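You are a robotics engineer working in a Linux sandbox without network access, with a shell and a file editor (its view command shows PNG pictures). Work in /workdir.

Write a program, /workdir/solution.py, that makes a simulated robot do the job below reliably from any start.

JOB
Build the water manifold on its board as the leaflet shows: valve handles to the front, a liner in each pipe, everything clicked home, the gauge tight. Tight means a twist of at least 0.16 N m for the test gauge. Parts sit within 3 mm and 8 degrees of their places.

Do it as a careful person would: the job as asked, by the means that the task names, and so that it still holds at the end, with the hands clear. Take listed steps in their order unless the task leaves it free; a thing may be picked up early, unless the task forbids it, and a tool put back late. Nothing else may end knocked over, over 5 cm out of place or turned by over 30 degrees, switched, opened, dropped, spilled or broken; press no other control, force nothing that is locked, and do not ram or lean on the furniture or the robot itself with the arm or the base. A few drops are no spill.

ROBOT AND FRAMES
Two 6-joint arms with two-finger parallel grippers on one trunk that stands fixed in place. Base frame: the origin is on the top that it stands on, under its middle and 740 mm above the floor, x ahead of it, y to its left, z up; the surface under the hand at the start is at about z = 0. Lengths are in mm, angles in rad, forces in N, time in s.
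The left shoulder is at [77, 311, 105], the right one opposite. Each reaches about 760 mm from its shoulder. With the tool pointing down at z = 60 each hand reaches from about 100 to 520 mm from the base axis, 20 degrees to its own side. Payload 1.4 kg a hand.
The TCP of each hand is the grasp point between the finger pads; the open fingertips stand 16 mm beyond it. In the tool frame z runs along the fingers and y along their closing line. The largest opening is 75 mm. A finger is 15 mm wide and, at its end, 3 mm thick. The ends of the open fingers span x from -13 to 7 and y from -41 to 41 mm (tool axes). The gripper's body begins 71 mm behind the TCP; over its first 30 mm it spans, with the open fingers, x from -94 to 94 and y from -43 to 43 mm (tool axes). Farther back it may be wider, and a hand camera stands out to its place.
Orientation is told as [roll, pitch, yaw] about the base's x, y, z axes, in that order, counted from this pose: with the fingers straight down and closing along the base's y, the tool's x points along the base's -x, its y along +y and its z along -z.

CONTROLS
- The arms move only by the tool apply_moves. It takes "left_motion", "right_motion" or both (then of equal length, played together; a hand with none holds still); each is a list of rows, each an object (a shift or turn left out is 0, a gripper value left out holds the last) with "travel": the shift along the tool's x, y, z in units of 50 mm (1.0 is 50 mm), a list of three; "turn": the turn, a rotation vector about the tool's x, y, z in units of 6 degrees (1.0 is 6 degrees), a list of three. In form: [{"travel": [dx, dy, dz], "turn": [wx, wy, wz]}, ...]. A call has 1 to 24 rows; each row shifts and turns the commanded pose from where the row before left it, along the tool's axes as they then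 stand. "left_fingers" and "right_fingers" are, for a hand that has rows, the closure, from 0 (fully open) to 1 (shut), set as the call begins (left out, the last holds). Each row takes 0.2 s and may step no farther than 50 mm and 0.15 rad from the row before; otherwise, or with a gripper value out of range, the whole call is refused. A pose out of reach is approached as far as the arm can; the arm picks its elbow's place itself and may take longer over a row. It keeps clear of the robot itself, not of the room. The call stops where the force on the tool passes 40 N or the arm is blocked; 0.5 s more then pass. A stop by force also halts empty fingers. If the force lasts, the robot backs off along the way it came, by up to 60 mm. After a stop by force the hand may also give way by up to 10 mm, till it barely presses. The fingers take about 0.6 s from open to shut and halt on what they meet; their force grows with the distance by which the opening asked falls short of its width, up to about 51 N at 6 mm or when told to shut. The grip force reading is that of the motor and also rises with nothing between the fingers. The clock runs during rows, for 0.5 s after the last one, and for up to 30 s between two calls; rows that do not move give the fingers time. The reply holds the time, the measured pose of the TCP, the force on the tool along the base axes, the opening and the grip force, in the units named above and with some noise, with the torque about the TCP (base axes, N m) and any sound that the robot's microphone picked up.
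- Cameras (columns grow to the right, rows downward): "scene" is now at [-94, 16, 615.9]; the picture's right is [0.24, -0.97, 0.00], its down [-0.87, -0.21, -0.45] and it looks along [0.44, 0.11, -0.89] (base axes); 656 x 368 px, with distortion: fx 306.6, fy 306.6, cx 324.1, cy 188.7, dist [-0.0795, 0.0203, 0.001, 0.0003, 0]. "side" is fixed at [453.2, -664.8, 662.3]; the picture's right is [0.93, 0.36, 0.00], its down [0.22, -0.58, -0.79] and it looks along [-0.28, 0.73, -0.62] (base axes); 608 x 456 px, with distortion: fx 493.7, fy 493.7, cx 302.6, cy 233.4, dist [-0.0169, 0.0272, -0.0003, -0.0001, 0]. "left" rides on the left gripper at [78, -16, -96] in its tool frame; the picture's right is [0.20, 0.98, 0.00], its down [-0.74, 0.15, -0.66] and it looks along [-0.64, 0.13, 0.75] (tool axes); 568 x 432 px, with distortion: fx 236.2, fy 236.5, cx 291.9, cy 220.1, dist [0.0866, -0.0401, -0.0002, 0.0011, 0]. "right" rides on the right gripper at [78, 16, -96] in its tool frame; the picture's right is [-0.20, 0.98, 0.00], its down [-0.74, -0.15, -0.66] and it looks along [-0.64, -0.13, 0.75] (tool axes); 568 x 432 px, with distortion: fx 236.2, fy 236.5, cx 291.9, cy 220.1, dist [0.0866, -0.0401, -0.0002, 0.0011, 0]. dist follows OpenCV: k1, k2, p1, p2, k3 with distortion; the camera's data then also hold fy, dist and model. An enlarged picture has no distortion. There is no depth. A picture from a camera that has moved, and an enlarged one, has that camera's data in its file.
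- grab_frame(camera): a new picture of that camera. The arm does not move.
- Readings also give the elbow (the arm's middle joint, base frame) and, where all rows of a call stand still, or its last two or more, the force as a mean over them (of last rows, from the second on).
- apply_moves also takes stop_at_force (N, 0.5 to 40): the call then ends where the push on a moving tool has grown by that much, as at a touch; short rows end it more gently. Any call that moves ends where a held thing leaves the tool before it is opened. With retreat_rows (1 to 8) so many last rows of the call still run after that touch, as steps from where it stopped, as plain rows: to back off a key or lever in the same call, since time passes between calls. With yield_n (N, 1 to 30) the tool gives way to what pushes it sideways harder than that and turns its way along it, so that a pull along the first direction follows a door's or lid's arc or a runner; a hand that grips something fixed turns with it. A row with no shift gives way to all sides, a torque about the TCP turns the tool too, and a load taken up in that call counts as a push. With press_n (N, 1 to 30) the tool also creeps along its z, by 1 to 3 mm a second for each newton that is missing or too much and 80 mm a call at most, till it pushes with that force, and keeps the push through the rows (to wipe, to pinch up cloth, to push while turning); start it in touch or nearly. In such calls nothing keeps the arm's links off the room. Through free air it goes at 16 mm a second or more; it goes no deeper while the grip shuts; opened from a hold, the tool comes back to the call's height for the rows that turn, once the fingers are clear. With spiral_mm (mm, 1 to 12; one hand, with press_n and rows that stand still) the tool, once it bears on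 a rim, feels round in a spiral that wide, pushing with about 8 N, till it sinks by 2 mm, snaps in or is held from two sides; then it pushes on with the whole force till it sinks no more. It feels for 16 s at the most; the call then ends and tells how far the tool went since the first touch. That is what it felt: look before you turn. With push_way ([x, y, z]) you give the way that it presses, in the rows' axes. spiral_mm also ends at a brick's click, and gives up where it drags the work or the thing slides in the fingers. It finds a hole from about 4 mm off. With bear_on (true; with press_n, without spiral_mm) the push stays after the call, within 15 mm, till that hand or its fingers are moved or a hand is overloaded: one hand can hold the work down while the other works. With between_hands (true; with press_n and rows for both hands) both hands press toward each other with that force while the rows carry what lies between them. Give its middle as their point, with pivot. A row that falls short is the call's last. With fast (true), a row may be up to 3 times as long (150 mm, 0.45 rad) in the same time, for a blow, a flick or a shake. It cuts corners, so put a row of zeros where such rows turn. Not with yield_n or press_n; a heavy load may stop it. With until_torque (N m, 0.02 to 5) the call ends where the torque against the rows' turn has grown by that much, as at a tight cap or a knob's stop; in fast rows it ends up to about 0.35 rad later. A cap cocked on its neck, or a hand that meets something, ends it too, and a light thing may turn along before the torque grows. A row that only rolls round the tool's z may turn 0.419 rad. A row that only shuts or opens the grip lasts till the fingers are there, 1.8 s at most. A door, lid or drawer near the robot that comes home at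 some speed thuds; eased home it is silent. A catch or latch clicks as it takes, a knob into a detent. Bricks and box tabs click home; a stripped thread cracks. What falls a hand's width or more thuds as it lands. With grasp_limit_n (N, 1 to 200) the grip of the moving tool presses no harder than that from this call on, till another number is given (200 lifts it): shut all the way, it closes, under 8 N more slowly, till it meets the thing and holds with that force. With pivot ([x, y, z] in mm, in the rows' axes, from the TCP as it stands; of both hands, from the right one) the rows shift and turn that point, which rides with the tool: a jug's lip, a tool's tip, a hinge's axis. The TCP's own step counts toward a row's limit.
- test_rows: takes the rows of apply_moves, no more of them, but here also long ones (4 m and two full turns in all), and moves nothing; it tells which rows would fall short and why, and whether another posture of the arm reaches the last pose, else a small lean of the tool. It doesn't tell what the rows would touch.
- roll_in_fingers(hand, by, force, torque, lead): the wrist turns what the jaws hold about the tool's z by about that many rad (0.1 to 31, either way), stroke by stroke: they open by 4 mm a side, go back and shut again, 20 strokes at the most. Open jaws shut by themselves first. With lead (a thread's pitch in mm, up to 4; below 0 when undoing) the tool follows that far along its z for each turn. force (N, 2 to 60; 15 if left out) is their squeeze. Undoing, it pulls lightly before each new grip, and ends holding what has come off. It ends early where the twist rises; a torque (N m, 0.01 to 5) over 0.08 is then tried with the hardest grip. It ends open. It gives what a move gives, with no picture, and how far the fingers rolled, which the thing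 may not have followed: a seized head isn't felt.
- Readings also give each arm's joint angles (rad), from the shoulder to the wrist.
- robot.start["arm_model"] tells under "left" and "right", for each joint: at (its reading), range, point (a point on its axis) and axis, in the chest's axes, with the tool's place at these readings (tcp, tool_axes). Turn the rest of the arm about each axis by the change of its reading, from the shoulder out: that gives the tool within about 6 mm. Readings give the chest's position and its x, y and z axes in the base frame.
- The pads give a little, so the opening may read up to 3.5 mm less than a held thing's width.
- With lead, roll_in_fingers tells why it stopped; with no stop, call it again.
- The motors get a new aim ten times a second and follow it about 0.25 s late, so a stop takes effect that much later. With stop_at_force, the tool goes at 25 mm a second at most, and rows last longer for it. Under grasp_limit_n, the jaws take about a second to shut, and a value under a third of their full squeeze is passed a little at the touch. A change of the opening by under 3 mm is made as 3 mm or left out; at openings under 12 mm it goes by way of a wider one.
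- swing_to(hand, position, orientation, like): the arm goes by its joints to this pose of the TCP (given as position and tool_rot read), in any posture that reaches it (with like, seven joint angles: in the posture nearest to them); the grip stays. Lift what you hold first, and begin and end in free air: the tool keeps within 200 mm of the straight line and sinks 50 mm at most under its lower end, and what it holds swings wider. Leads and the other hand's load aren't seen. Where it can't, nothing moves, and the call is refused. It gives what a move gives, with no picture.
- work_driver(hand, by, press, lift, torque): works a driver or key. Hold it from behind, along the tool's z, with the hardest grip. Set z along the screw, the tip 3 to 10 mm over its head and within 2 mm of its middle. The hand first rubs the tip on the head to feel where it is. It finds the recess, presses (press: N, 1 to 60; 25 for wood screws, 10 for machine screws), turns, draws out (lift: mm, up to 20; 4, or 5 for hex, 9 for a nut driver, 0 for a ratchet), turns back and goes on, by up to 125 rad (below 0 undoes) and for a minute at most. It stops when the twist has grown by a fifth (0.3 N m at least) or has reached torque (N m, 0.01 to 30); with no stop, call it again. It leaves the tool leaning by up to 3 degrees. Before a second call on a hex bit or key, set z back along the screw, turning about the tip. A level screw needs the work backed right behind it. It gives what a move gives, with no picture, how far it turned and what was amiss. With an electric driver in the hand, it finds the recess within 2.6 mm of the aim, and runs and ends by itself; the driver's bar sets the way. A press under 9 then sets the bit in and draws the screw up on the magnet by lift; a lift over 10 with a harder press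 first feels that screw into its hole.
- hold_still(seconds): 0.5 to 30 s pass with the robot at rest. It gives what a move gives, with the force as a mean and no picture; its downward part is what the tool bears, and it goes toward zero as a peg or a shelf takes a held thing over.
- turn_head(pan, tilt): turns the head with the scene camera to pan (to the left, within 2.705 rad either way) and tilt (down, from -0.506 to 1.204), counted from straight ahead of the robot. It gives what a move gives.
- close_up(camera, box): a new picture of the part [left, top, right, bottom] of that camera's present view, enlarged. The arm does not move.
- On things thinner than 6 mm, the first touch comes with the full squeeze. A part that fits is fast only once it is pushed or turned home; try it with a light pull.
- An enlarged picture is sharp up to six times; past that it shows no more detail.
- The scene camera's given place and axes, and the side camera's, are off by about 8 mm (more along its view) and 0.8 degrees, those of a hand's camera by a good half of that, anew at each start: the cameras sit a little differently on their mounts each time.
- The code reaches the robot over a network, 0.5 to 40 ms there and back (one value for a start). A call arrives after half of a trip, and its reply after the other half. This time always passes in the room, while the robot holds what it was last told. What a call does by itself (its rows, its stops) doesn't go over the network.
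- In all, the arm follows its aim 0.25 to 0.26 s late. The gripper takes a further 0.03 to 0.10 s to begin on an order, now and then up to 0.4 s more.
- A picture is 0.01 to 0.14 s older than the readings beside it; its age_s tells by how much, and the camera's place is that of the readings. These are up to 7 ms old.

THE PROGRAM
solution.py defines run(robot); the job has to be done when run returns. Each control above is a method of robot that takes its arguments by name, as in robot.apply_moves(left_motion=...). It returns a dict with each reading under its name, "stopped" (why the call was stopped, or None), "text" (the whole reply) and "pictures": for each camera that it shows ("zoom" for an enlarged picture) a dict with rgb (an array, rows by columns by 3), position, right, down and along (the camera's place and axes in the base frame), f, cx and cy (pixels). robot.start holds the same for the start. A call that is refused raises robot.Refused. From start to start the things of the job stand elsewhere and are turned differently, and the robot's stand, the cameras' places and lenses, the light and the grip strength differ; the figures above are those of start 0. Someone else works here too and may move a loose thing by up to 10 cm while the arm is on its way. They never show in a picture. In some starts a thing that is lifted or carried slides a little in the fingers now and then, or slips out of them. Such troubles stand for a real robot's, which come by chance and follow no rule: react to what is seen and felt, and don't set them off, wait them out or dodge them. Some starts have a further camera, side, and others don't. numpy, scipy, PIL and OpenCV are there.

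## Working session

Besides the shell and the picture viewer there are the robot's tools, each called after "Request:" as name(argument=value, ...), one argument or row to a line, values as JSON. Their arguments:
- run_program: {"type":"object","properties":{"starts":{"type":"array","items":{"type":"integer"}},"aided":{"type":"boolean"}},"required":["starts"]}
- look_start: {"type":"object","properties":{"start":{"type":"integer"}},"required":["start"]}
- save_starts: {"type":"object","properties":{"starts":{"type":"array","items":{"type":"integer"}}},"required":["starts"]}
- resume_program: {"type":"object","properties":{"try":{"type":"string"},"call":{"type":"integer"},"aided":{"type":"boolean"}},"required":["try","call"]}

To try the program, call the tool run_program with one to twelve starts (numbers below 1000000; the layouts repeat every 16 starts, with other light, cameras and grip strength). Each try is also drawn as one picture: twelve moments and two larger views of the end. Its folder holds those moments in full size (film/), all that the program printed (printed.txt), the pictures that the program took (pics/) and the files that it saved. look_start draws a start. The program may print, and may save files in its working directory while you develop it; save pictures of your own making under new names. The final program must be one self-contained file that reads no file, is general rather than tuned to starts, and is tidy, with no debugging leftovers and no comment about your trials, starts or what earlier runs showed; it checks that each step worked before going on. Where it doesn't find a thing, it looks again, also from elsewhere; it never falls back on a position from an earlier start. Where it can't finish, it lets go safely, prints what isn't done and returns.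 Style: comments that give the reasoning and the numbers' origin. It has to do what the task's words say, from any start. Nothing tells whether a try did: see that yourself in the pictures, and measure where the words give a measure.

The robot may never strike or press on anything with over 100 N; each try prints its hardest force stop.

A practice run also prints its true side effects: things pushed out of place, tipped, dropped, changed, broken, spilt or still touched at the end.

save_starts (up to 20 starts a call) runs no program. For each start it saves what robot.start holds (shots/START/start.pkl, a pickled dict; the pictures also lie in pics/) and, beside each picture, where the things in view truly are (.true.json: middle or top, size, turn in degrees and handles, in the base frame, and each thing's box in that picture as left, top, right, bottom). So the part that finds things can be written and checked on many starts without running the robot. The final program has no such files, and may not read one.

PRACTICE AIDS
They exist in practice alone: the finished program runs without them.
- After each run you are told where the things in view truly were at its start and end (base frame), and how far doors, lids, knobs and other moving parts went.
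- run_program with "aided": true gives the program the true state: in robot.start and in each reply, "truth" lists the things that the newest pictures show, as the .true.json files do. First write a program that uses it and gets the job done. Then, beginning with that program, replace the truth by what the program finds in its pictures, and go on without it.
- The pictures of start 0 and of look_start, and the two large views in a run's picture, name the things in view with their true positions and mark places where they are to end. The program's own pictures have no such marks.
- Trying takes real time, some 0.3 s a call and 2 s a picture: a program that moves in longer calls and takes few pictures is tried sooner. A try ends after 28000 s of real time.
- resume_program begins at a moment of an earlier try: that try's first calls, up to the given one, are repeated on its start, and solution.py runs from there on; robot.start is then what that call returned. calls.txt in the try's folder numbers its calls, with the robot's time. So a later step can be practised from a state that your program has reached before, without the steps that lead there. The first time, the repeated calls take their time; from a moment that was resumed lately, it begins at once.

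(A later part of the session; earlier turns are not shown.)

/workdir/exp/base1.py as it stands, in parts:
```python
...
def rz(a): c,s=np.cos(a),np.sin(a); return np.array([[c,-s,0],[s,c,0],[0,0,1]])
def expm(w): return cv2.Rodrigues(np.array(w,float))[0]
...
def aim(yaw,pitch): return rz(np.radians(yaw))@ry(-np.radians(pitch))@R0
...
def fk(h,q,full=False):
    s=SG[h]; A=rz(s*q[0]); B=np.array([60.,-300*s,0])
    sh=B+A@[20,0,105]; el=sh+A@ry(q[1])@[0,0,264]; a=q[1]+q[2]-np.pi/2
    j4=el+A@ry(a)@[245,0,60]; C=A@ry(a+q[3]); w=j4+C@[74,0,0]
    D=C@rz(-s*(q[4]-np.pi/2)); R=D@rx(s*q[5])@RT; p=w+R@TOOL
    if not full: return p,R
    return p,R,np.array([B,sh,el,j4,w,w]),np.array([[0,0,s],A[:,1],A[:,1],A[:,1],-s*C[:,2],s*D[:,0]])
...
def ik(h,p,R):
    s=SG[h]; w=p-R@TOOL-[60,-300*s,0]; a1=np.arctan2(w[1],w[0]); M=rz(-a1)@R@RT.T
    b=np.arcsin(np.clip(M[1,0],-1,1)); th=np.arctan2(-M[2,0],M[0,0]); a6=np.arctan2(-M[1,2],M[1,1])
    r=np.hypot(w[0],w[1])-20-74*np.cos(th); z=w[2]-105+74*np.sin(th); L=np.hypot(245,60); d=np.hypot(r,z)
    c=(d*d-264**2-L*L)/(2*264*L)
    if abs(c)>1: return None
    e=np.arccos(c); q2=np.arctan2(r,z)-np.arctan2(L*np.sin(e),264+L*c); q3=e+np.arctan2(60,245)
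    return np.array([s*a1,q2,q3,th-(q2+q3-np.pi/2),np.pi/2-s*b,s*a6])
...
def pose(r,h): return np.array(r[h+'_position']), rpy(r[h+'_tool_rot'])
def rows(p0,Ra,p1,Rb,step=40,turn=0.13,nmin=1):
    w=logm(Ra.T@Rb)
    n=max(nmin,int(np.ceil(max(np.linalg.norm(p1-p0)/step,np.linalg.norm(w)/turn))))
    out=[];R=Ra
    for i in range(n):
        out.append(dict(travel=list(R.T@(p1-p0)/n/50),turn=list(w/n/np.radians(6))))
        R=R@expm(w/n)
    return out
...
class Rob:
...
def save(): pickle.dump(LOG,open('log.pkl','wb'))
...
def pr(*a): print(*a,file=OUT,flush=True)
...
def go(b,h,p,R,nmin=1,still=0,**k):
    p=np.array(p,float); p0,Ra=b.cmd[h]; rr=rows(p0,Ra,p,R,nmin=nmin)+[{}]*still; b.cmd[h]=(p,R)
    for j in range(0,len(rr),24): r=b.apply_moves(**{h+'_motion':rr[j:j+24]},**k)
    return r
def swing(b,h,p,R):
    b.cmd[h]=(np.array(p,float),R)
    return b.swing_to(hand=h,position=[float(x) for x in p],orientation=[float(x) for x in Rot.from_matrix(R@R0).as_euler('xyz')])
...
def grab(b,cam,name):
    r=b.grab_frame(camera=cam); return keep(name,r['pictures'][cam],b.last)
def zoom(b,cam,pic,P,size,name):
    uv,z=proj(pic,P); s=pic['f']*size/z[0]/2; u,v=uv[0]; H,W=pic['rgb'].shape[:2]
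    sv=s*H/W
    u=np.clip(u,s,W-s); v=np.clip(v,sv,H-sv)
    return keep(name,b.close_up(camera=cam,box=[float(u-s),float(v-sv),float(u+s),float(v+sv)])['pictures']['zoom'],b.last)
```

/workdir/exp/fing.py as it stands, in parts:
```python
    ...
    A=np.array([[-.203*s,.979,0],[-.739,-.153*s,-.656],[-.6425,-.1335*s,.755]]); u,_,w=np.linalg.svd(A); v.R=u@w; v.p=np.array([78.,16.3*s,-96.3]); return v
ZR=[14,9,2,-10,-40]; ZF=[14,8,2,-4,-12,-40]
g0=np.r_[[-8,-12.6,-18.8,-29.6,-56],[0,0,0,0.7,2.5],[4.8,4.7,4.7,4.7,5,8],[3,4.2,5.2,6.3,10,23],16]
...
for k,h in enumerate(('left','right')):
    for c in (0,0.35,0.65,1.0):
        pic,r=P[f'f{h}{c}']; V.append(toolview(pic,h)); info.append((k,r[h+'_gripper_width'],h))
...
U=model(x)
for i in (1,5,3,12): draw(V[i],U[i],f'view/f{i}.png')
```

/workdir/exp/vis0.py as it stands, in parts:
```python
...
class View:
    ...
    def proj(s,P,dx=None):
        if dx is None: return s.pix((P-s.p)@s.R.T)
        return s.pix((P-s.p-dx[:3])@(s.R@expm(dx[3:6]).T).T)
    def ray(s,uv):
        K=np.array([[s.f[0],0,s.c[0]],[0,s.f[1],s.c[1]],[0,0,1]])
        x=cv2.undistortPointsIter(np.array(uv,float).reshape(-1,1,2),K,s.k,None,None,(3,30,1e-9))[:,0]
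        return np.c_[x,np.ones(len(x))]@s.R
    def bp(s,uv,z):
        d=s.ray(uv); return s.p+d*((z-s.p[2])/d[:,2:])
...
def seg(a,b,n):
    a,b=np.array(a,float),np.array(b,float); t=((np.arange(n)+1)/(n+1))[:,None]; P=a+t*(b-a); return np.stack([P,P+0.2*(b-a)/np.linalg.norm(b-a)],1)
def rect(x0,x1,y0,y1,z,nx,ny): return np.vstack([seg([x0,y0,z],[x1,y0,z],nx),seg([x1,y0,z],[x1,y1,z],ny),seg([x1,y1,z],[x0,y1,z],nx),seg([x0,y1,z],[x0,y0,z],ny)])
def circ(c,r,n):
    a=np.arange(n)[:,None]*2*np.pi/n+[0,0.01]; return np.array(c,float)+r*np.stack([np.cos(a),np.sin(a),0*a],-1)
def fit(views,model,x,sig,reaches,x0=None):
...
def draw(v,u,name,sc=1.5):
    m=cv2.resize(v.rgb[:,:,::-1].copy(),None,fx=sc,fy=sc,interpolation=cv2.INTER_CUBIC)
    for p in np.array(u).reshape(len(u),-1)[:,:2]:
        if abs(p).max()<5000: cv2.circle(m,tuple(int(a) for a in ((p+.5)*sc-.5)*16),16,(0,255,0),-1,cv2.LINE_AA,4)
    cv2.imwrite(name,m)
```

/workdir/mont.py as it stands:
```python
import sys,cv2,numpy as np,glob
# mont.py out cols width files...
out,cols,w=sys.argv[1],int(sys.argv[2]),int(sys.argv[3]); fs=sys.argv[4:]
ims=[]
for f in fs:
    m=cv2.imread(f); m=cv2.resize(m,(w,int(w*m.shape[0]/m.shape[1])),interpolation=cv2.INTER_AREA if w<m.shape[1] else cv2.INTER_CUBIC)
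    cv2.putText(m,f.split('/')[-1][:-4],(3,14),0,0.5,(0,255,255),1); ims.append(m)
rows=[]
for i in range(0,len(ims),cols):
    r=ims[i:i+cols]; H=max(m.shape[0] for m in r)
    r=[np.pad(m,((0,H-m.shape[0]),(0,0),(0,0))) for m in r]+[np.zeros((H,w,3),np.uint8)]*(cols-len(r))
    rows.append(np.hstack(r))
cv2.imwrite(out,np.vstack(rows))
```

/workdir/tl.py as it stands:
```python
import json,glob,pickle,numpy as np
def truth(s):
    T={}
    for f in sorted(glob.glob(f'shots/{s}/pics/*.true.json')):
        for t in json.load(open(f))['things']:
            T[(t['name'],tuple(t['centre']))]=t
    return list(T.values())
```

View /workdir/view/a.png

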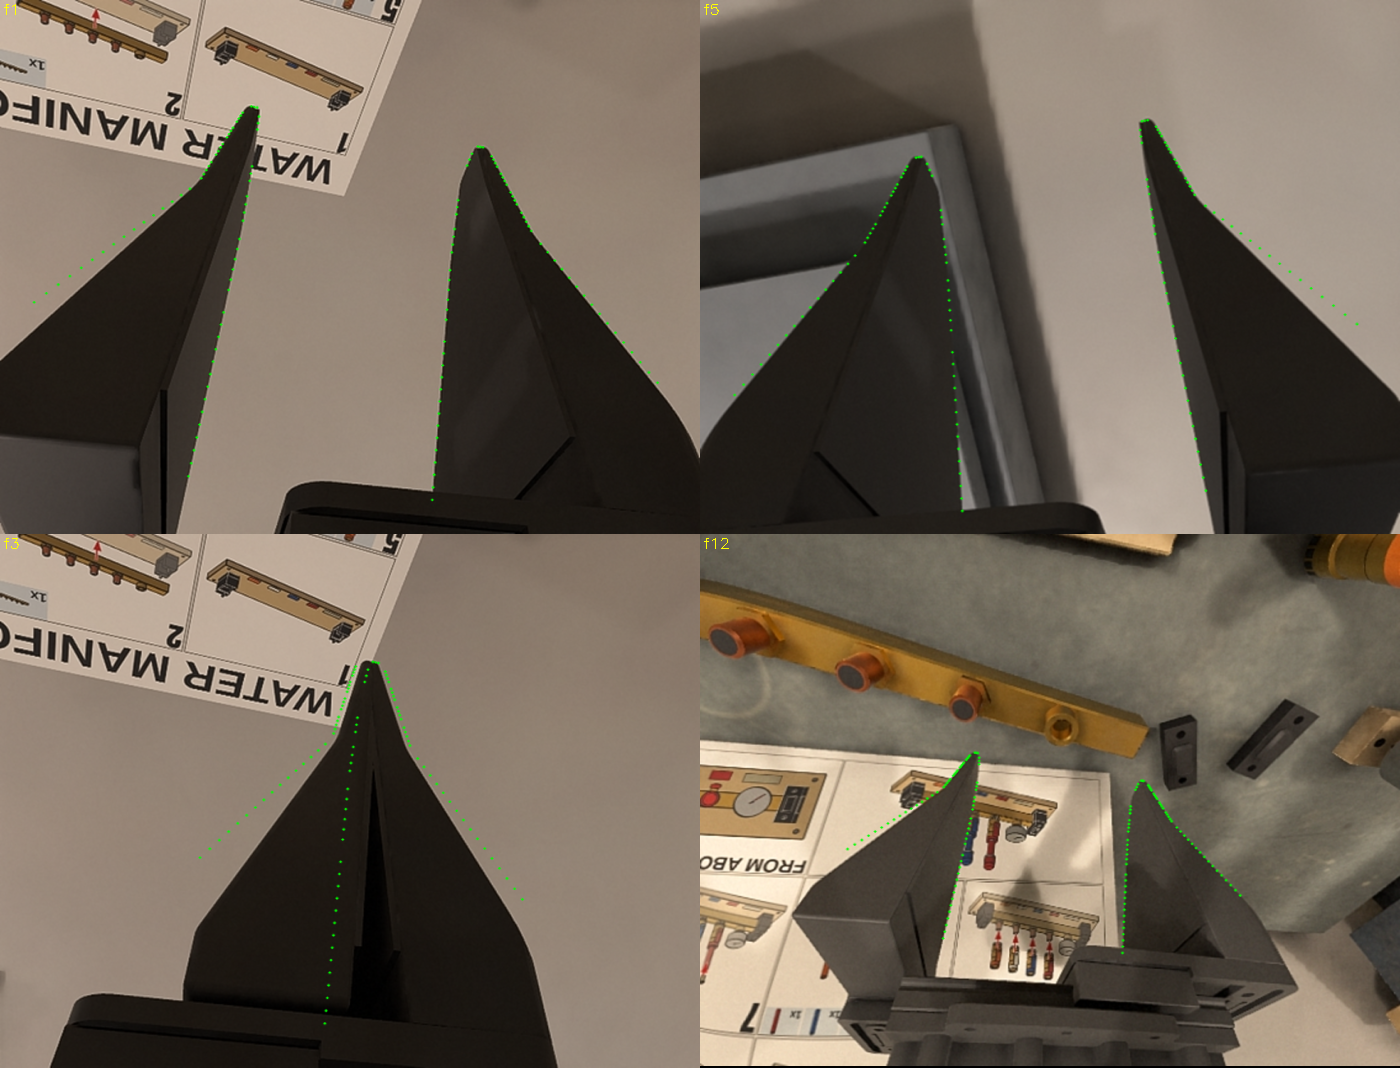

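```bash
cd /workdir; sed -i 's/for c in (0,0.35,0.65,1.0):/for c in (0,0.35,0.65):/; s/ZR=\[14,9,2,-10,-40\]; ZF=\[14,8,2,-4,-12,-40\]/ZR=[13,8,1,-11,-41]; ZF=[13,7,1,-5,-13,-41]/; s/^g0=.*/g0=np.r_[[-6.8,-11.4,-17.6,-28.4,-55.5],[0,0,0,0.7,2.5],[6.2,6.2,6.2,6.2,6.4,7],[3.1,4.2,5.2,6.3,7.8,21],15]/; s/for i in (1,5,3,12)/for i in (1,4,3,12)/' exp/fing.py; python3 exp/fing.py;  python3 mont.py view/a.png 4 400 view/f{1,4,3,12}.png
```

```text
 [[ -8.03   0.01  13.  ]
 [-12.65   0.04   8.  ]
 [-18.93   0.03   1.  ]
 [-29.77   0.77 -11.  ]
 [-57.13   2.69 -41.  ]] [[  4.7    3.11  13.  ]
 [  4.67   4.19   7.  ]
 [  4.72   5.24   1.  ]
 [  4.59   6.35  -5.  ]
 [  4.97   7.66 -13.  ]
 [  4.87  19.5  -41.  ]]
[[ 0.38 -1.62 -0.95  0.29 -0.28  0.01]
 [ 1.76  4.59  0.7   0.08 -0.14 -0.62]
 [ 0.36  0.88 -6.39  0.02  0.3  -0.06]
 [ 5.38  0.34 -1.01 -0.15 -0.28 -0.09]
 [-0.66  1.51  0.13 -0.21 -0.27 -0.23]
 [-5.53 -1.04  1.21 -0.28 -0.02 -0.43]]
mean [-1.77 -0.12  0.5  -0.16 -0.04 -0.1 ] sd [4.17 2.23 3.75 0.21 0.23 0.21] max [ 9.25  4.59 10.02  0.64  0.63  0.62]
0.93854033290653 [0.23 0.42 0.25 0.   0.   0.  ]
```

View /workdir/view/a.png

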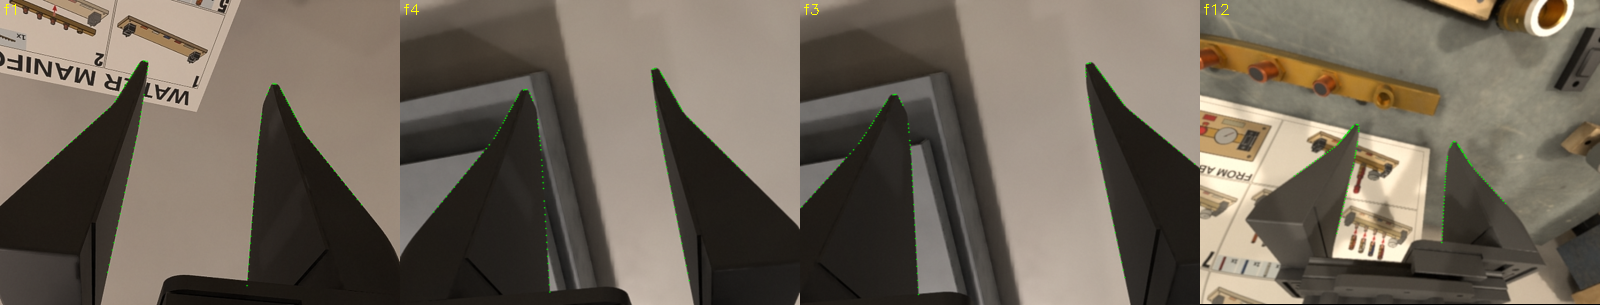

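```bash
cd /workdir
cat > exp/parts.py <<'E'
exec(open('/workdir/exp/vis0.py').read())
import json,glob
np.set_printoptions(precision=2)
P6=pickle.load(open('runs/006_start0/pics.pkl','rb'))
def get4(name):
    m=cv2.imread(f'runs/004_start0/{name}.png')
    for f in glob.glob('runs/004_start0/pics/*.png'):
        a=cv2.imread(f)
        if a.shape==m.shape and (a==m).all(): p=json.load(open(f[:-3]+'json')); p['rgb']=m[:,:,::-1].copy(); return p
def place(pic,uv,P,sc):
    v=View(pic); d=v.ray([np.array(uv)/sc])[0]; d/=np.linalg.norm(d); e=np.array(P)-v.p; e/=np.linalg.norm(e)
    v.R=v.R@expm(np.cross(d,e)).T; return v
def arc(v,c,r,n=24,half=1.3,back=False):
    a0=np.arctan2(*(v.p-c)[1::-1])+np.pi*back; a=a0+np.linspace(-half,half,n)[:,None]+[0,.01]; return np.array(c,float)+r*np.stack([np.cos(a),np.sin(a),0*a],-1)
def sil(v,c,r,z0,z1,n=6):
    d=(v.p-c)[:2]; a0=np.arctan2(d[1],d[0]); b=np.arccos(r/np.hypot(*d))
    return np.vstack([seg([c[0]+r*np.cos(a),c[1]+r*np.sin(a),z0],[c[0]+r*np.cos(a),c[1]+r*np.sin(a),z1],n) for a in(a0-b,a0+b)])
def solve(name,V,G,fixed,build,reach=(10,8,6,5,4,3,3,2,2)):
    names=list(G); g0=np.array(list(G.values()),float); n=len(g0)
    def model(x):
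        g=type('g',(),dict(zip(names,x[:n]))); d=x[n:].reshape(-1,6); out=[]
        for (v,c),e in zip(V,d):
            c=np.array(c,float); E=build(g,v,c); E=(E-c)@expm(e[3:]).T+c+e[:3]; out.append(v.proj(E))
        return out
    sig=np.r_[[.001 if k in fixed else 1.5 for k in names],np.tile([8]*3+[.05]*3,len(V))]
    x,r,ok,sd=fit([v for v,c in V],model,np.r_[g0,np.zeros(6*len(V))],sig,reach)
    print(name,{k:(round(a,2),round(b,2)) for k,a,b in zip(names,x.tolist(),sd.tolist())},(ok&(abs(r)<.7)).mean()); print(x[n:].reshape(-1,6)*[1,1,1,57,57,57])
    for i,((v,c),u) in enumerate(zip(V,model(x))): draw(v,u,f'view/p_{name}{i}.png',1)
s4=520/568; s6=400/568; Z=np.array([0,0,1.])
solve('valve',[(place(get4('c_1'),(287,319),[264,380,66],s4),[264,380,66]),(place(P6['b_0'][0],(172,264),[277,471,66],s6),[277,471,66]),(place(P6['b_0'][0],(224,101),[264,380,66],s6),[264,380,66])],
  dict(r=13,ri=9,h=8,rb=12,h2=22,r0=12,H=66),['r'],lambda g,v,c:np.vstack([circ(c,g.r,40),circ(c,g.ri,30),arc(v,c-Z*g.h,g.r),sil(v,c,g.r,66,66-g.h,4),sil(v,c,g.rb,66-g.h-3,48,5),arc(v,c-Z*g.h2,g.rb,12,1.),arc(v,c-Z*g.H,g.r0,12,.8)]))
solve('liner',[(place(get4('f_0'),(245,268),[285,-211,28],s4),[285,-211,28]),(place(P6['d_0'][0],(176,205),[285,-211,28],s6),[285,-211,28])],
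  dict(r=7.5,ri=4.4,rt=5.7,zr=16,r2=7.5,hw=15),['r2'],lambda g,v,c:np.vstack([circ(c,g.r,40),circ(c,g.ri,30),circ(c+[0,42,0],g.r,40),circ(c-[0,42,0],g.r,40),arc(v,c*[1,1,0]+Z*g.zr,g.rt,12,1.),sil(v,c,g.rt,g.zr,20,3),seg([285-g.hw,-240,g.zr],[285-g.hw,-180,g.zr],10),seg([285+g.hw,-240,g.zr],[285+g.hw,-180,g.zr],10),seg([285-g.hw,-240,0],[285-g.hw,-180,0],10)]))
solve('pipe',[(place(get4('f_1'),(264,315),[360,-211,90],s4),[360,-211,90]),(place(P6['d_1'][0],(212,248),[360,-211,90],s6),[360,-211,90])],
  dict(r=8,ri=6,zm=29,zr=24,hw=15),[],lambda g,v,c:np.vstack([np.vstack([circ(k,g.r,24),circ(k,g.ri,20),sil(v,k,g.r,35,88,10),arc(v,k*[1,1,0]+Z*g.zm,g.r,8,1.),arc(v,k*[1,1,0]+Z*g.zr,g.r+.5,8,1.)]) for k in(c,c+[0,42,0],c-[0,42,0])]+[seg([360-g.hw,-280,z],[360-g.hw,-180,z],12) for z in(0,g.zr)]+[seg([360+g.hw,-280,g.zr],[360+g.hw,-180,g.zr],12)]),(14,12,10,8,6,5,4,3,2,2))
solve('gauge',[(place(get4('a_0'),(347,322),[390,565,53],s4),[390,565,53]),(place(P6['c_0'][0],(245,252),[390,565,53],s6),[390,565,53])],
  dict(r=25,ri=23,h=20),['r'],lambda g,v,c:np.vstack([circ(c,g.ri,40),arc(v,c-Z*g.h,g.r),sil(v,c,g.r,50,53-g.h,8)]))
solve('cap',[(place(get4('g_1'),(412,204),[105,-140,28],s4),[105,-140,28]),(place(P6['e_0'][0],(272,232),[165,-45,28],s6),[165,-45,28])],
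  dict(r=13,rt=10,hc=4,h1=12,h2=25,H=28,rb=12),['r'],lambda g,v,c:np.vstack([circ(c,g.rt,40),arc(v,c-Z*g.hc,g.r,24,1.7),arc(v,c-Z*g.h2,g.rb),arc(v,c-Z*g.H,g.rb)]),(14,12,10,8,6,5,4,3,2,2))
def bar(g,v,c):
    E=[seg([x,-175,z],[x,175,z],60) for x,z in((-13,0),(-13,g.h),(13,g.h))]+[circ([0,g.py,g.pz],g.pr,30),circ([0,g.py,g.pz],g.pi,20)]
    for i in range(4): E+=[circ([0,g.y0-56*i,51],g.si,24),arc(type('v',(),dict(p=(v.p-[364,159,0])@rz(np.radians(-3)))),np.array([0,g.y0-56*i,g.zs]),g.sr,14,1.5,True)]
    return np.vstack(E)@rz(np.radians(-3)).T+[364,159,0]
B=lambda y,z: rz(np.radians(-3))@[0,y,z]+[364,159,0]
solve('bar',[(place(P6['a_0'][0],(69,157),B(52,51),s6),B(52,51)),(place(P6['a_1'][0],(341,214),B(52,51),s6),B(52,51)),(place(get4('d_1'),(282,253),B(112,38),s4),B(112,38))],dict(h=26,py=112,pz=38,pr=10,pi=6,y0=52,si=6.5,sr=8,zs=50),['y0'],bar,(14,12,10,8,6,5,4,3,2,2))
def clamp(g,v,c):
    yaw=-2 if c[0]>395 else 9
    E=[rect(-g.a,g.a,-g.b,g.b,g.h,16,8),seg([-g.a,-g.b,0],[-g.a,g.b,0],8),circ([g.p,0,g.h],g.r,16),circ([-g.p,0,g.h],g.r,16),rect(-g.ta,g.ta,-g.tb,g.tb,18,6,3)]
    return np.vstack(E)@rz(np.radians(yaw)).T+c*[1,1,0]
solve('clamp',[(place(get4('a_1'),(356,268),[401,497,12],s4),[401,497,12]),(place(get4('a_2'),(373,645-397),[385,432,12],s4),[385,432,12])],dict(a=30,b=12,h=12,p=22,r=3.5,ta=13,tb=6),['a'],clamp,(14,12,10,8,6,5,4,3,2,2))
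E
python3 exp/parts.py; python3 mont.py view/a.png 4 400 view/p_*.png
```

```text
valve {'r': (13.0, 0.0), 'ri': (7.62, 0.04), 'h': (8.29, 0.04), 'rb': (12.66, 0.03), 'h2': (21.18, 0.1), 'r0': (13.17, 0.28), 'H': (62.74, 0.37)} 0.5955882352941176
[[-0.92  0.18  3.47  0.21 -2.4   0.29]
 [ 0.19  0.19  0.15 -3.12 -2.55  0.06]
 [ 0.1  -3.49  3.04 -2.87 -2.27  0.51]]
liner {'r': (7.61, 0.01), 'ri': (4.5, 0.01), 'rt': (5.87, 0.02), 'zr': (14.19, 0.04), 'r2': (7.5, 0.0), 'hw': (16.99, 0.01)} 0.6388888888888888
[[ 1.31 -0.44 -2.05  0.91 -0.31  2.32]
 [ 0.51 -0.   -0.73  1.52 -0.05  2.77]]
pipe {'r': (7.84, 0.01), 'ri': (5.87, 0.02), 'zm': (27.78, 0.06), 'zr': (24.07, 0.05), 'hw': (19.92, 0.03)} 0.8152173913043478
[[ 1.48 -0.16 -1.01  0.29 -0.48  2.17]
 [ 1.17  0.03 -0.27  0.22 -0.43  2.89]]
gauge {'r': (25.0, 0.0), 'ri': (22.55, 0.04), 'h': (21.03, 0.11)} 0.8375
[[ 1.33  1.23 -3.07 -1.4  -2.79  1.66]
 [ 1.61  1.58 -2.39 -1.42 -2.42  0.08]]
cap {'r': (13.0, 0.0), 'rt': (9.86, 0.02), 'hc': (4.19, 0.05), 'h1': (12.0, 1.5), 'h2': (25.82, 0.12), 'H': (26.4, 0.12), 'rb': (13.3, 0.05)} 0.7633928571428571
[[ 0.85  0.97 -3.07  0.73 -6.    0.01]
 [ 0.85 -0.61  0.36 -1.46 -4.09  0.  ]]
bar {'h': (23.88, 0.05), 'py': (112.49, 0.23), 'pz': (38.92, 0.1), 'pr': (11.51, 0.03), 'pi': (6.74, 0.04), 'y0': (52.0, 0.0), 'si': (5.94, 0.02), 'sr': (5.97, 0.05), 'zs': (50.94, 0.11)} 0.2766143106457243
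[[ 0.    0.25  0.5   0.06 -3.03 -0.94]
 [ 0.38 -0.3   0.12  0.3  -3.12 -0.76]
 [ 0.85 -0.59 -1.56 -0.08 -2.36 -1.43]]
clamp {'a': (30.0, 0.0), 'b': (12.15, 0.03), 'h': (14.74, 0.08), 'p': (22.09, 0.03), 'r': (3.49, 0.02), 'ta': (14.09, 0.03), 'tb': (5.59, 0.06)} 0.7358490566037735
[[ 2.24 -0.27 -5.53 -2.83 -4.59 -4.32]
 [ 1.28  0.04 -2.03  1.6  -4.73 -3.39]]
```

View /workdir/view/a.png

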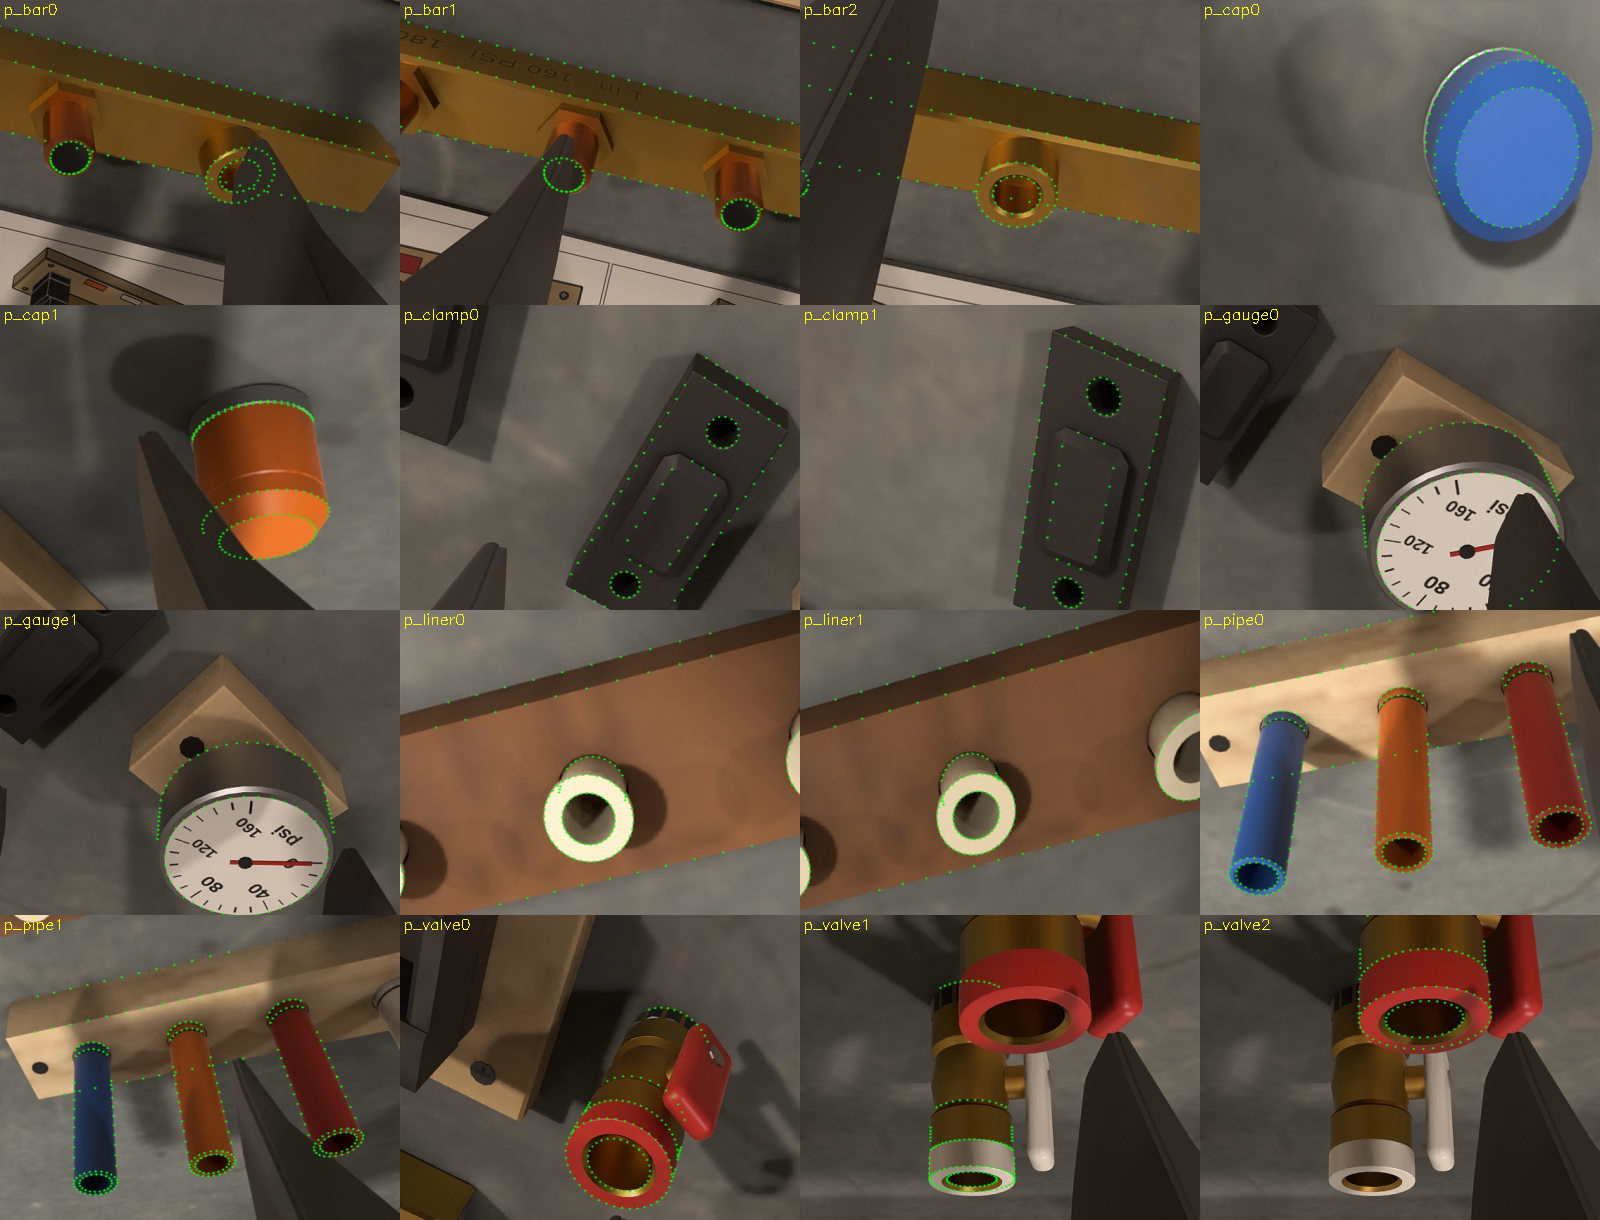

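```bash
cd /workdir
cat > exp/e5.py <<'E'
def jrows(b,h,qs):
    rr=[]
    for q in qs:
        p,R=fk(h,q); rr+=rows(*b.cmd[h],p,R); b.cmd[h]=(p,R)
    return b.apply_moves(**{h+'_motion':rr})
def qm(r,h): return ik(h,*pose(r,h))
def run(robot):
    b=Rob(robot); h='right'; rng=np.random.default_rng(0)
    swing(b,'left',[268,466,150],aim(20,10))
    swing(b,'right',[400,-297,150],aim(0,0))
    pic=grab(b,'side','side'); zoom(b,'side',pic,[440,-297,260],560,'gs')
    swing(b,'right',[400,-297,150],aim(-90,0)); zoom(b,'side',pic,[400,-297,260],560,'gs2')
    swing(b,'right',[330,-297,170],aim(0,20))
    for p,R in (([255,30,200],aim(35,45)),([255,-20,90],aim(20,0))):
        go(b,h,p,R); q0=ik(h,np.array(p,float),R)
        for d in [2,4,6,8,10,12,14,16,18,20,18,16,14,12,10,8,6,4,2,0,-2,-4,-6]:
            r=jrows(b,h,[q0+d/1000]); pr('step',d,np.round((qm(r,h)-q0)*1000,1))
        for k in range(5):
            q1=q0+rng.normal(0,.02,6)
            A=np.linspace(.016,.002,8)*(-1)**np.arange(8)
            r=jrows(b,h,[q1+a for a in A for _ in (0,1)]+[q1]); pr('dith',np.round((qm(r,h)-q1)*1000,1),pose(r,h)[0]-b.cmd[h][0])
        for k in range(4):
            q1=q0+rng.normal(0,.02,6)
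            r=jrows(b,h,[q1-.025,q1-.025,q1-.012,q1]); pr('app',np.round((qm(r,h)-q1)*1000,1),pose(r,h)[0]-b.cmd[h][0])
    save()
E
cat exp/base1.py exp/e5.py > solution.py
```

```text
(no output)
```

Request:
run_program(
  starts=[0],
  aided=true,
)

```text
start 0: the program ran to its end; ended at 94 s after 73 calls; force stops 0; side effects: none; picture: runs/007_start0/film.png
truly, at the start (base frame, mm): brass manifold bar middle [364.0, 159.0, 26.0], turned -93.0 degrees; pipe liner middle [285.0, -127.0, 18.0], turned -90.0 degrees; pipe liner middle [285.0, -169.0, 18.0], turned -90.0 degrees; pipe liner middle [285.0, -211.0, 18.0], turned -90.0 degrees; pipe liner middle [285.0, -253.0, 18.0], turned -90.0 degrees; saddle clamp middle [401.0, 497.0, 9.0], turned -92.0 degrees; saddle clamp middle [385.0, 432.0, 9.0], turned -81.0 degrees; test gauge middle [390.0, 565.0, 31.0], turned -90.0 degrees; red ball valve middle [264.0, 380.0, 33.0], turned -116.0 degrees; blue ball valve middle [109.0, 454.0, 33.0], turned -70.0 degrees; white ball valve middle [277.0, 471.0, 33.0], turned -81.0 degrees; orange ball valve middle [161.0, 371.0, 33.0], turned -114.0 degrees; red pipe length middle [360.0, -169.0, 48.0], turned -90.0 degrees; blue pipe length middle [360.0, -253.0, 48.0], turned -90.0 degrees; white pipe length middle [360.0, -127.0, 48.0], turned -90.0 degrees; orange pipe length middle [360.0, -211.0, 48.0], turned -90.0 degrees
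truly, at the end (base frame, mm): brass manifold bar middle [364.0, 159.0, 26.0], turned -93.0 degrees; pipe liner middle [285.0, -127.0, 18.0], turned -90.0 degrees; pipe liner middle [285.0, -169.0, 18.0], turned -90.0 degrees; pipe liner middle [285.0, -211.0, 18.0], turned -90.0 degrees; pipe liner middle [285.0, -253.0, 18.0], turned -90.0 degrees; saddle clamp middle [401.0, 497.0, 9.0], turned -92.0 degrees; saddle clamp middle [385.0, 432.0, 9.0], turned -81.0 degrees; test gauge middle [390.0, 565.0, 31.0], turned -90.0 degrees; red ball valve middle [264.0, 380.0, 33.0], turned -116.0 degrees; blue ball valve middle [109.0, 454.0, 33.0], turned -70.0 degrees; white ball valve middle [277.0, 471.0, 33.0], turned -81.0 degrees; orange ball valve middle [161.0, 371.0, 33.0], turned -114.0 degrees; red pipe length middle [360.0, -169.0, 48.0], turned -90.0 degrees; blue pipe length middle [360.0, -253.0, 48.0], turned -90.0 degrees; white pipe length middle [360.0, -127.0, 48.0], turned -90.0 degrees; orange pipe length middle [360.0, -211.0, 48.0], turned -90.0 degrees
```

```bash
cd /workdir; d=$(ls -d runs/* | tail -1); cat $d/out.txt | tr -s ' '; python3 - <<E
exec(open('/workdir/exp/vis0.py').read())
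P=pickle.load(open('$d/pics.pkl','rb')); o=[]
for n,ax in (('gs',0),('gs2',1)):
    pic,r=P[n]; v=View(pic); p,R=pose(r,'right')
    X,Z=np.meshgrid(np.arange(-140,140,.5),np.arange(-300,40,.5))
    Q=np.stack([X,0*X,Z] if ax==0 else [0*X-20,X,Z],-1)@R.T+p; u=v.proj(Q).astype(np.float32)
    m=(255*(cv2.remap(v.img,u[...,0],u[...,1],cv2.INTER_LINEAR)/255)**.6).astype(np.uint8)[:,:,::-1].copy()
    for x in range(-100,140,50): m[:,(x+140)*2]=(0,255,0) if x==0 else (0,120,0)
    for z in range(-250,40,50): m[(z+300)*2]=(0,255,0) if z==0 else (0,120,0)
    o.append(m)
cv2.imwrite('view/a.png',np.hstack(o))
E
```

```text
step 2 [ 3.4 -4.4 8.8 7. -1.4 5.1]
step 4 [ 4. -2.6 9.1 3. -0.9 4. ]
step 6 [ 3.3 0.2 6.9 4.5 -1.3 4.3]
step 8 [ 3.6 -0.2 9.2 2.7 -1.1 4.6]
step 10 [ 5.9 10.5 6.4 14.3 0.8 5.2]
step 12 [ 7.2 7.8 12.1 8.7 0.3 3.8]
step 14 [13.4 10.6 12. 11.8 12.1 13.3]
step 16 [14.2 11.6 14.1 13.1 11.7 14.1]
step 18 [15.8 11.3 21.8 14.1 11.9 17.5]
step 20 [17.6 12.1 22.9 12.9 15.8 17.6]
step 18 [17. 11.5 23.9 12.3 15.5 17.1]
step 16 [14.9 15.3 18.8 15.1 13.7 17.6]
step 14 [13.5 16. 14.5 15.9 13. 14.8]
step 12 [13.8 13. 15.9 9.9 14. 15.3]
step 10 [12.8 14.6 13.3 12.3 14.7 15.1]
step 8 [11.4 14.2 7.9 11.3 10.6 8. ]
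step 6 [10.8 10. 8.1 4.6 9.9 8.7]
step 4 [ 8.5 9.9 8.6 4.2 10. 7.8]
step 2 [ 4. 10.6 -1.8 6.2 6.2 4.7]
step 0 [ 4.6 10.2 -3.1 5.3 8.1 5.6]
step -2 [ 2.4 7.2 -3.1 1. 2.7 -0.8]
step -4 [-0.8 2.9 -1.6 -2.3 -0.5 -3.2]
step -6 [-0.8 1.9 -1.6 -2.9 0.9 -3. ]
dith [ 2.2 -0.2 4.5 -5.4 -1.6 -1.4] [-0.771 0.802 -0.988]
dith [ 1.9 -1.9 4.1 0.5 1.3 3.8] [-0.94 -0.534 -0.882]
dith [-0.6 -3.1 1.9 -0.3 -2.3 0.4] [-0.388 -0.393 0.347]
dith [-1.8 -1. -1.7 4. -7.1 -4.9] [-0.536 -0.452 0.313]
dith [-1.4 0.3 -4.3 3.3 -2.6 -1.4] [ 0.186 -0.031 0.993]
app [ 0.1 -4.1 -9.9 -0.6 -1.4 -0.9] [0.358 1.338 5.184]
app [-1.9 -5.5 -5.6 -3.7 -4.5 -2.6] [0.592 1.094 4.295]
app [-0.5 -3. -0.2 -5.7 -3.1 -2.3] [0.151 0.966 1.721]
app [ 0.9 -0.3 -13.7 2.7 0. 2.2] [0.305 1.954 4.896]
step 2 [ 2.8 1.4 0.3 2.6 3.2 -1.1]
step 4 [ 3.1 -0.7 6.9 -2.4 2.4 -0.8]
step 6 [ 4.8 -0.7 11. -0.7 2.3 -0.1]
step 8 [7.7 6.1 7.9 6.8 7.2 2.7]
step 10 [7.2 5.4 9.7 5.2 6.4 2.2]
step 12 [ 9.4 8.8 15.9 8.5 10.1 4.4]
step 14 [12.7 8.7 17.3 7.3 10. 7.6]
step 16 [13.9 9.5 21. 10.6 10.9 13.7]
step 18 [13.7 11.6 22.2 10.8 11. 13.5]
step 20 [17.8 13.2 22.2 18.4 15.7 17.5]
step 18 [13.5 15.1 21.3 16.3 14. 17.2]
step 16 [13.2 14.9 17.2 18.9 15.1 17. ]
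step 14 [15.5 12.9 20.6 10.2 14.9 17.3]
step 12 [14. 15. 18.9 9.9 15. 16.9]
step 10 [14. 14.5 19. 7.3 15.7 16.9]
step 8 [ 9.5 13.6 16.6 4.1 11.5 12.5]
step 6 [ 5.6 9.9 12.6 4.7 7.9 7.6]
step 4 [8. 9.1 4. 6. 8.2 6.1]
step 2 [4.6 8. 3.4 1.9 8.3 4.7]
step 0 [ 2.9 1.8 5.7 -3.7 2.4 1. ]
step -2 [ 0.7 0.8 5.8 -3.1 3.7 0.8]
step -4 [-0.9 -2.4 3. -9.2 -0.6 -0.9]
step -6 [-2.1 -1.3 -4.1 -6. -1.3 -2. ]
dith [ 1.8 -0.9 2.9 -4.1 1. 3.1] [-0.275 0.565 -0.541]
dith [ 3.1 -1. 3.7 0.5 1.1 -2.4] [-1.319 -0.446 -0.465]
dith [-2.8 -1. 6.2 -3. -1.7 -3.8] [ 0.116 -1.261 -1.08 ]
dith [-1.4 -1.3 4.2 -4.5 1.5 1.1] [ 0.562 -0.367 -0.68 ]
dith [-3.5 2.4 -0.4 -0.9 -0.6 -1.9] [ 1.085 -0.491 -0.713]
app [ -3.3 -10.7 2. -8.5 -3.9 -3.9] [1.54 0.928 2.626]
app [-2.8 -7. 5.1 -9.6 -2.9 -3.1] [1.193 0.479 0.916]
app [-0.3 -7.6 -1.1 -6.2 -2.2 -2.5] [0.963 1.485 2.728]
app [-3.9 -9.1 -3.6 -4.2 -4.1 -7.8] [1.968 0.903 3.708]
```

View /workdir/view/a.png

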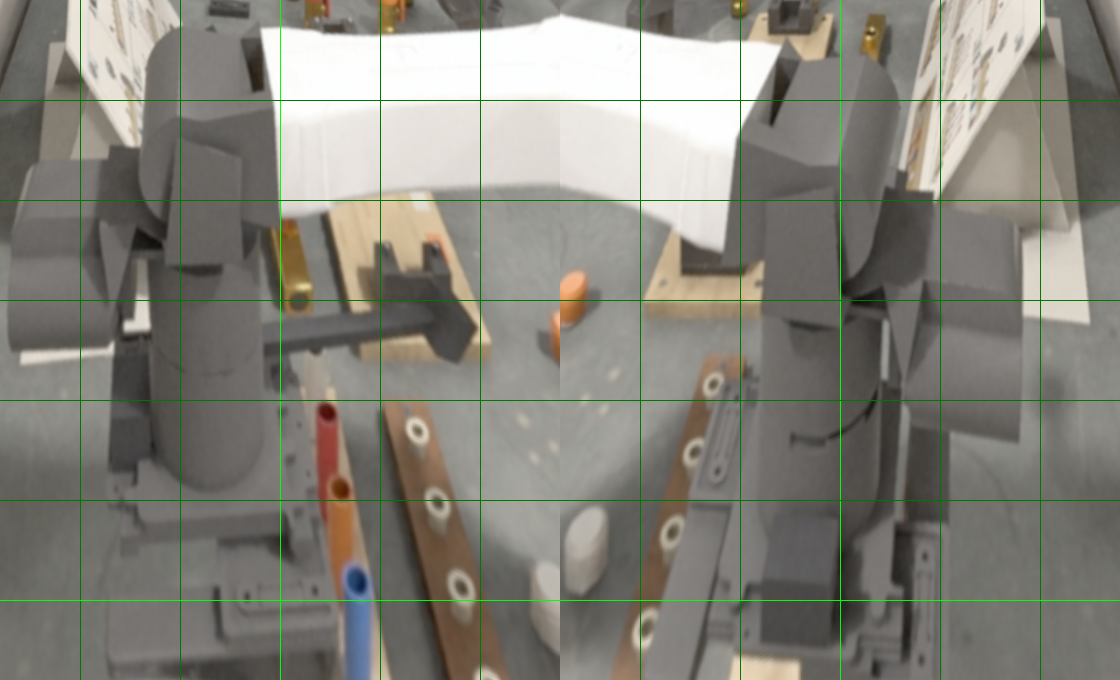

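```bash
cd /workdir
cat > exp/col.py <<'E'
exec(open('/workdir/exp/vis0.py').read())
from tl import truth
S={}
for s in range(16):
    d=pickle.load(open(f'shots/{s}/start.pkl','rb'))
    T=truth(s)
    for cam in ('scene',):
        im=d['pictures'][cam]['rgb']; hsv=cv2.cvtColor(im.astype(np.float32)/255,cv2.COLOR_RGB2HSV)
        v=View(d['pictures'][cam]); tj=json=__import__('json').load(open(f'shots/{s}/pics/000_{cam}.true.json'))['things']
        off=np.median([np.array([(t['box'][0]+t['box'][2])/2,(t['box'][1]+t['box'][3])/2])-v.proj(np.array(t['centre'])) for t in tj if 'liner' in t['name']],0)
        sh=[t for t in T if t['name']=='white pipe length'][0]['centre'][1]+127
        def add(k,P):
            u=np.round(v.proj(np.array(P,float))+off-.5).astype(int); S.setdefault(k,[]).append(hsv[u[1],u[0]])
        for t in T:
            if 'pipe length' in t['name']: add(t['name'],np.array(t['centre'])+[-6,0,10])
            if 'bar' in t['name']: add('bar',np.array(t['centre'])+rz(np.radians(t['yaw']+90))@[0,-150,-2])
        for i,k in enumerate(('red','blue','white','orange')): add(k+' st',[215.5,145+sh+52-56*i,12])
        add('wood',[260,145+sh,12]); add('brown',[285,-148+sh,14]); add('rack',[350,-148+sh,24]); add('table',[100,120+sh*.2,0]); add('table2',[480,-120+sh,0]); add('cradle',[233,145-172+sh,49])
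for k,a in S.items():
    a=np.array(a); a[:,0]=(a[:,0]+60)%360-60; print(k.ljust(20),' | '.join(' '.join('%.2f'%x for x in np.percentile(a[:,i],[7,50,93])) for i in range(3)))
E
PYTHONPATH=. python3 exp/col.py
python3 - <<'E'
exec(open('/workdir/exp/vis0.py').read())
P=pickle.load(open('runs/005_start0/pics.pkl','rb')); use,d=pickle.load(open('exp/ba.pkl','rb'))
v=View(P['s'][0]); e=d[0]; v.p=v.p+e[:3]; v.R=v.R@expm(e[3:]).T
sc=656/780
pts=np.array([[1094-780,594-443],[1267-780,650-443],[1108-780,452-443],[1321-780,498-443]])*sc
print(v.bp(pts[:2],0))
r=v.ray(pts[2:]); 
for z in (240,260,280,300): print(z,v.bp(pts[2:],z))
E
```

```text
[[447.293 371.26    0.   ]
 [404.529 -38.012   0.   ]]
240 [[631.303 379.179 240.   ]
 [588.441 -58.318 240.   ]]
260 [[592.841 360.252 260.   ]
 [552.291 -53.645 260.   ]]
280 [[554.379 341.326 280.   ]
 [516.141 -48.973 280.   ]]
300 [[515.917 322.399 300.   ]
 [479.991 -44.3   300.   ]]Traceback (most recent call last):
  File "/workdir/exp/col.py", line 1, in <module>
    exec(open('/workdir/exp/vis0.py').read())
    ~~~~^^^^^^^^^^^^^^^^^^^^^^^^^^^^^^^^^^^^^
  File "<string>", line 1, in <module>
  File "<string>", line 1, in <module>
ModuleNotFoundError: No module named 'cv2'
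```

```bash
cd /workdir; sed -i 's/^from tl import truth/import sys; sys.path.insert(0,"."); from tl import truth/' exp/col.py; python3 exp/col.py; python3 - <<'E'
import cv2,numpy as np
ims=[cv2.resize(cv2.imread(f'shots/{s}/pics/000_side.png'),(400,300)) for s in (1,3,4,9,11,12,14,15)]
cv2.imwrite('view/a.png',np.vstack([np.hstack(ims[:4]),np.hstack(ims[4:])]))
E
```

```text
Traceback (most recent call last):
  File "/workdir/exp/col.py", line 10, in <module>
    off=np.median([np.array([(t['box'][0]+t['box'][2])/2,(t['box'][1]+t['box'][3])/2])-v.proj(np.array(t['centre'])) for t in tj if 'liner' in t['name']],0)
                              ~^^^^^^^
KeyError: 'box'
```

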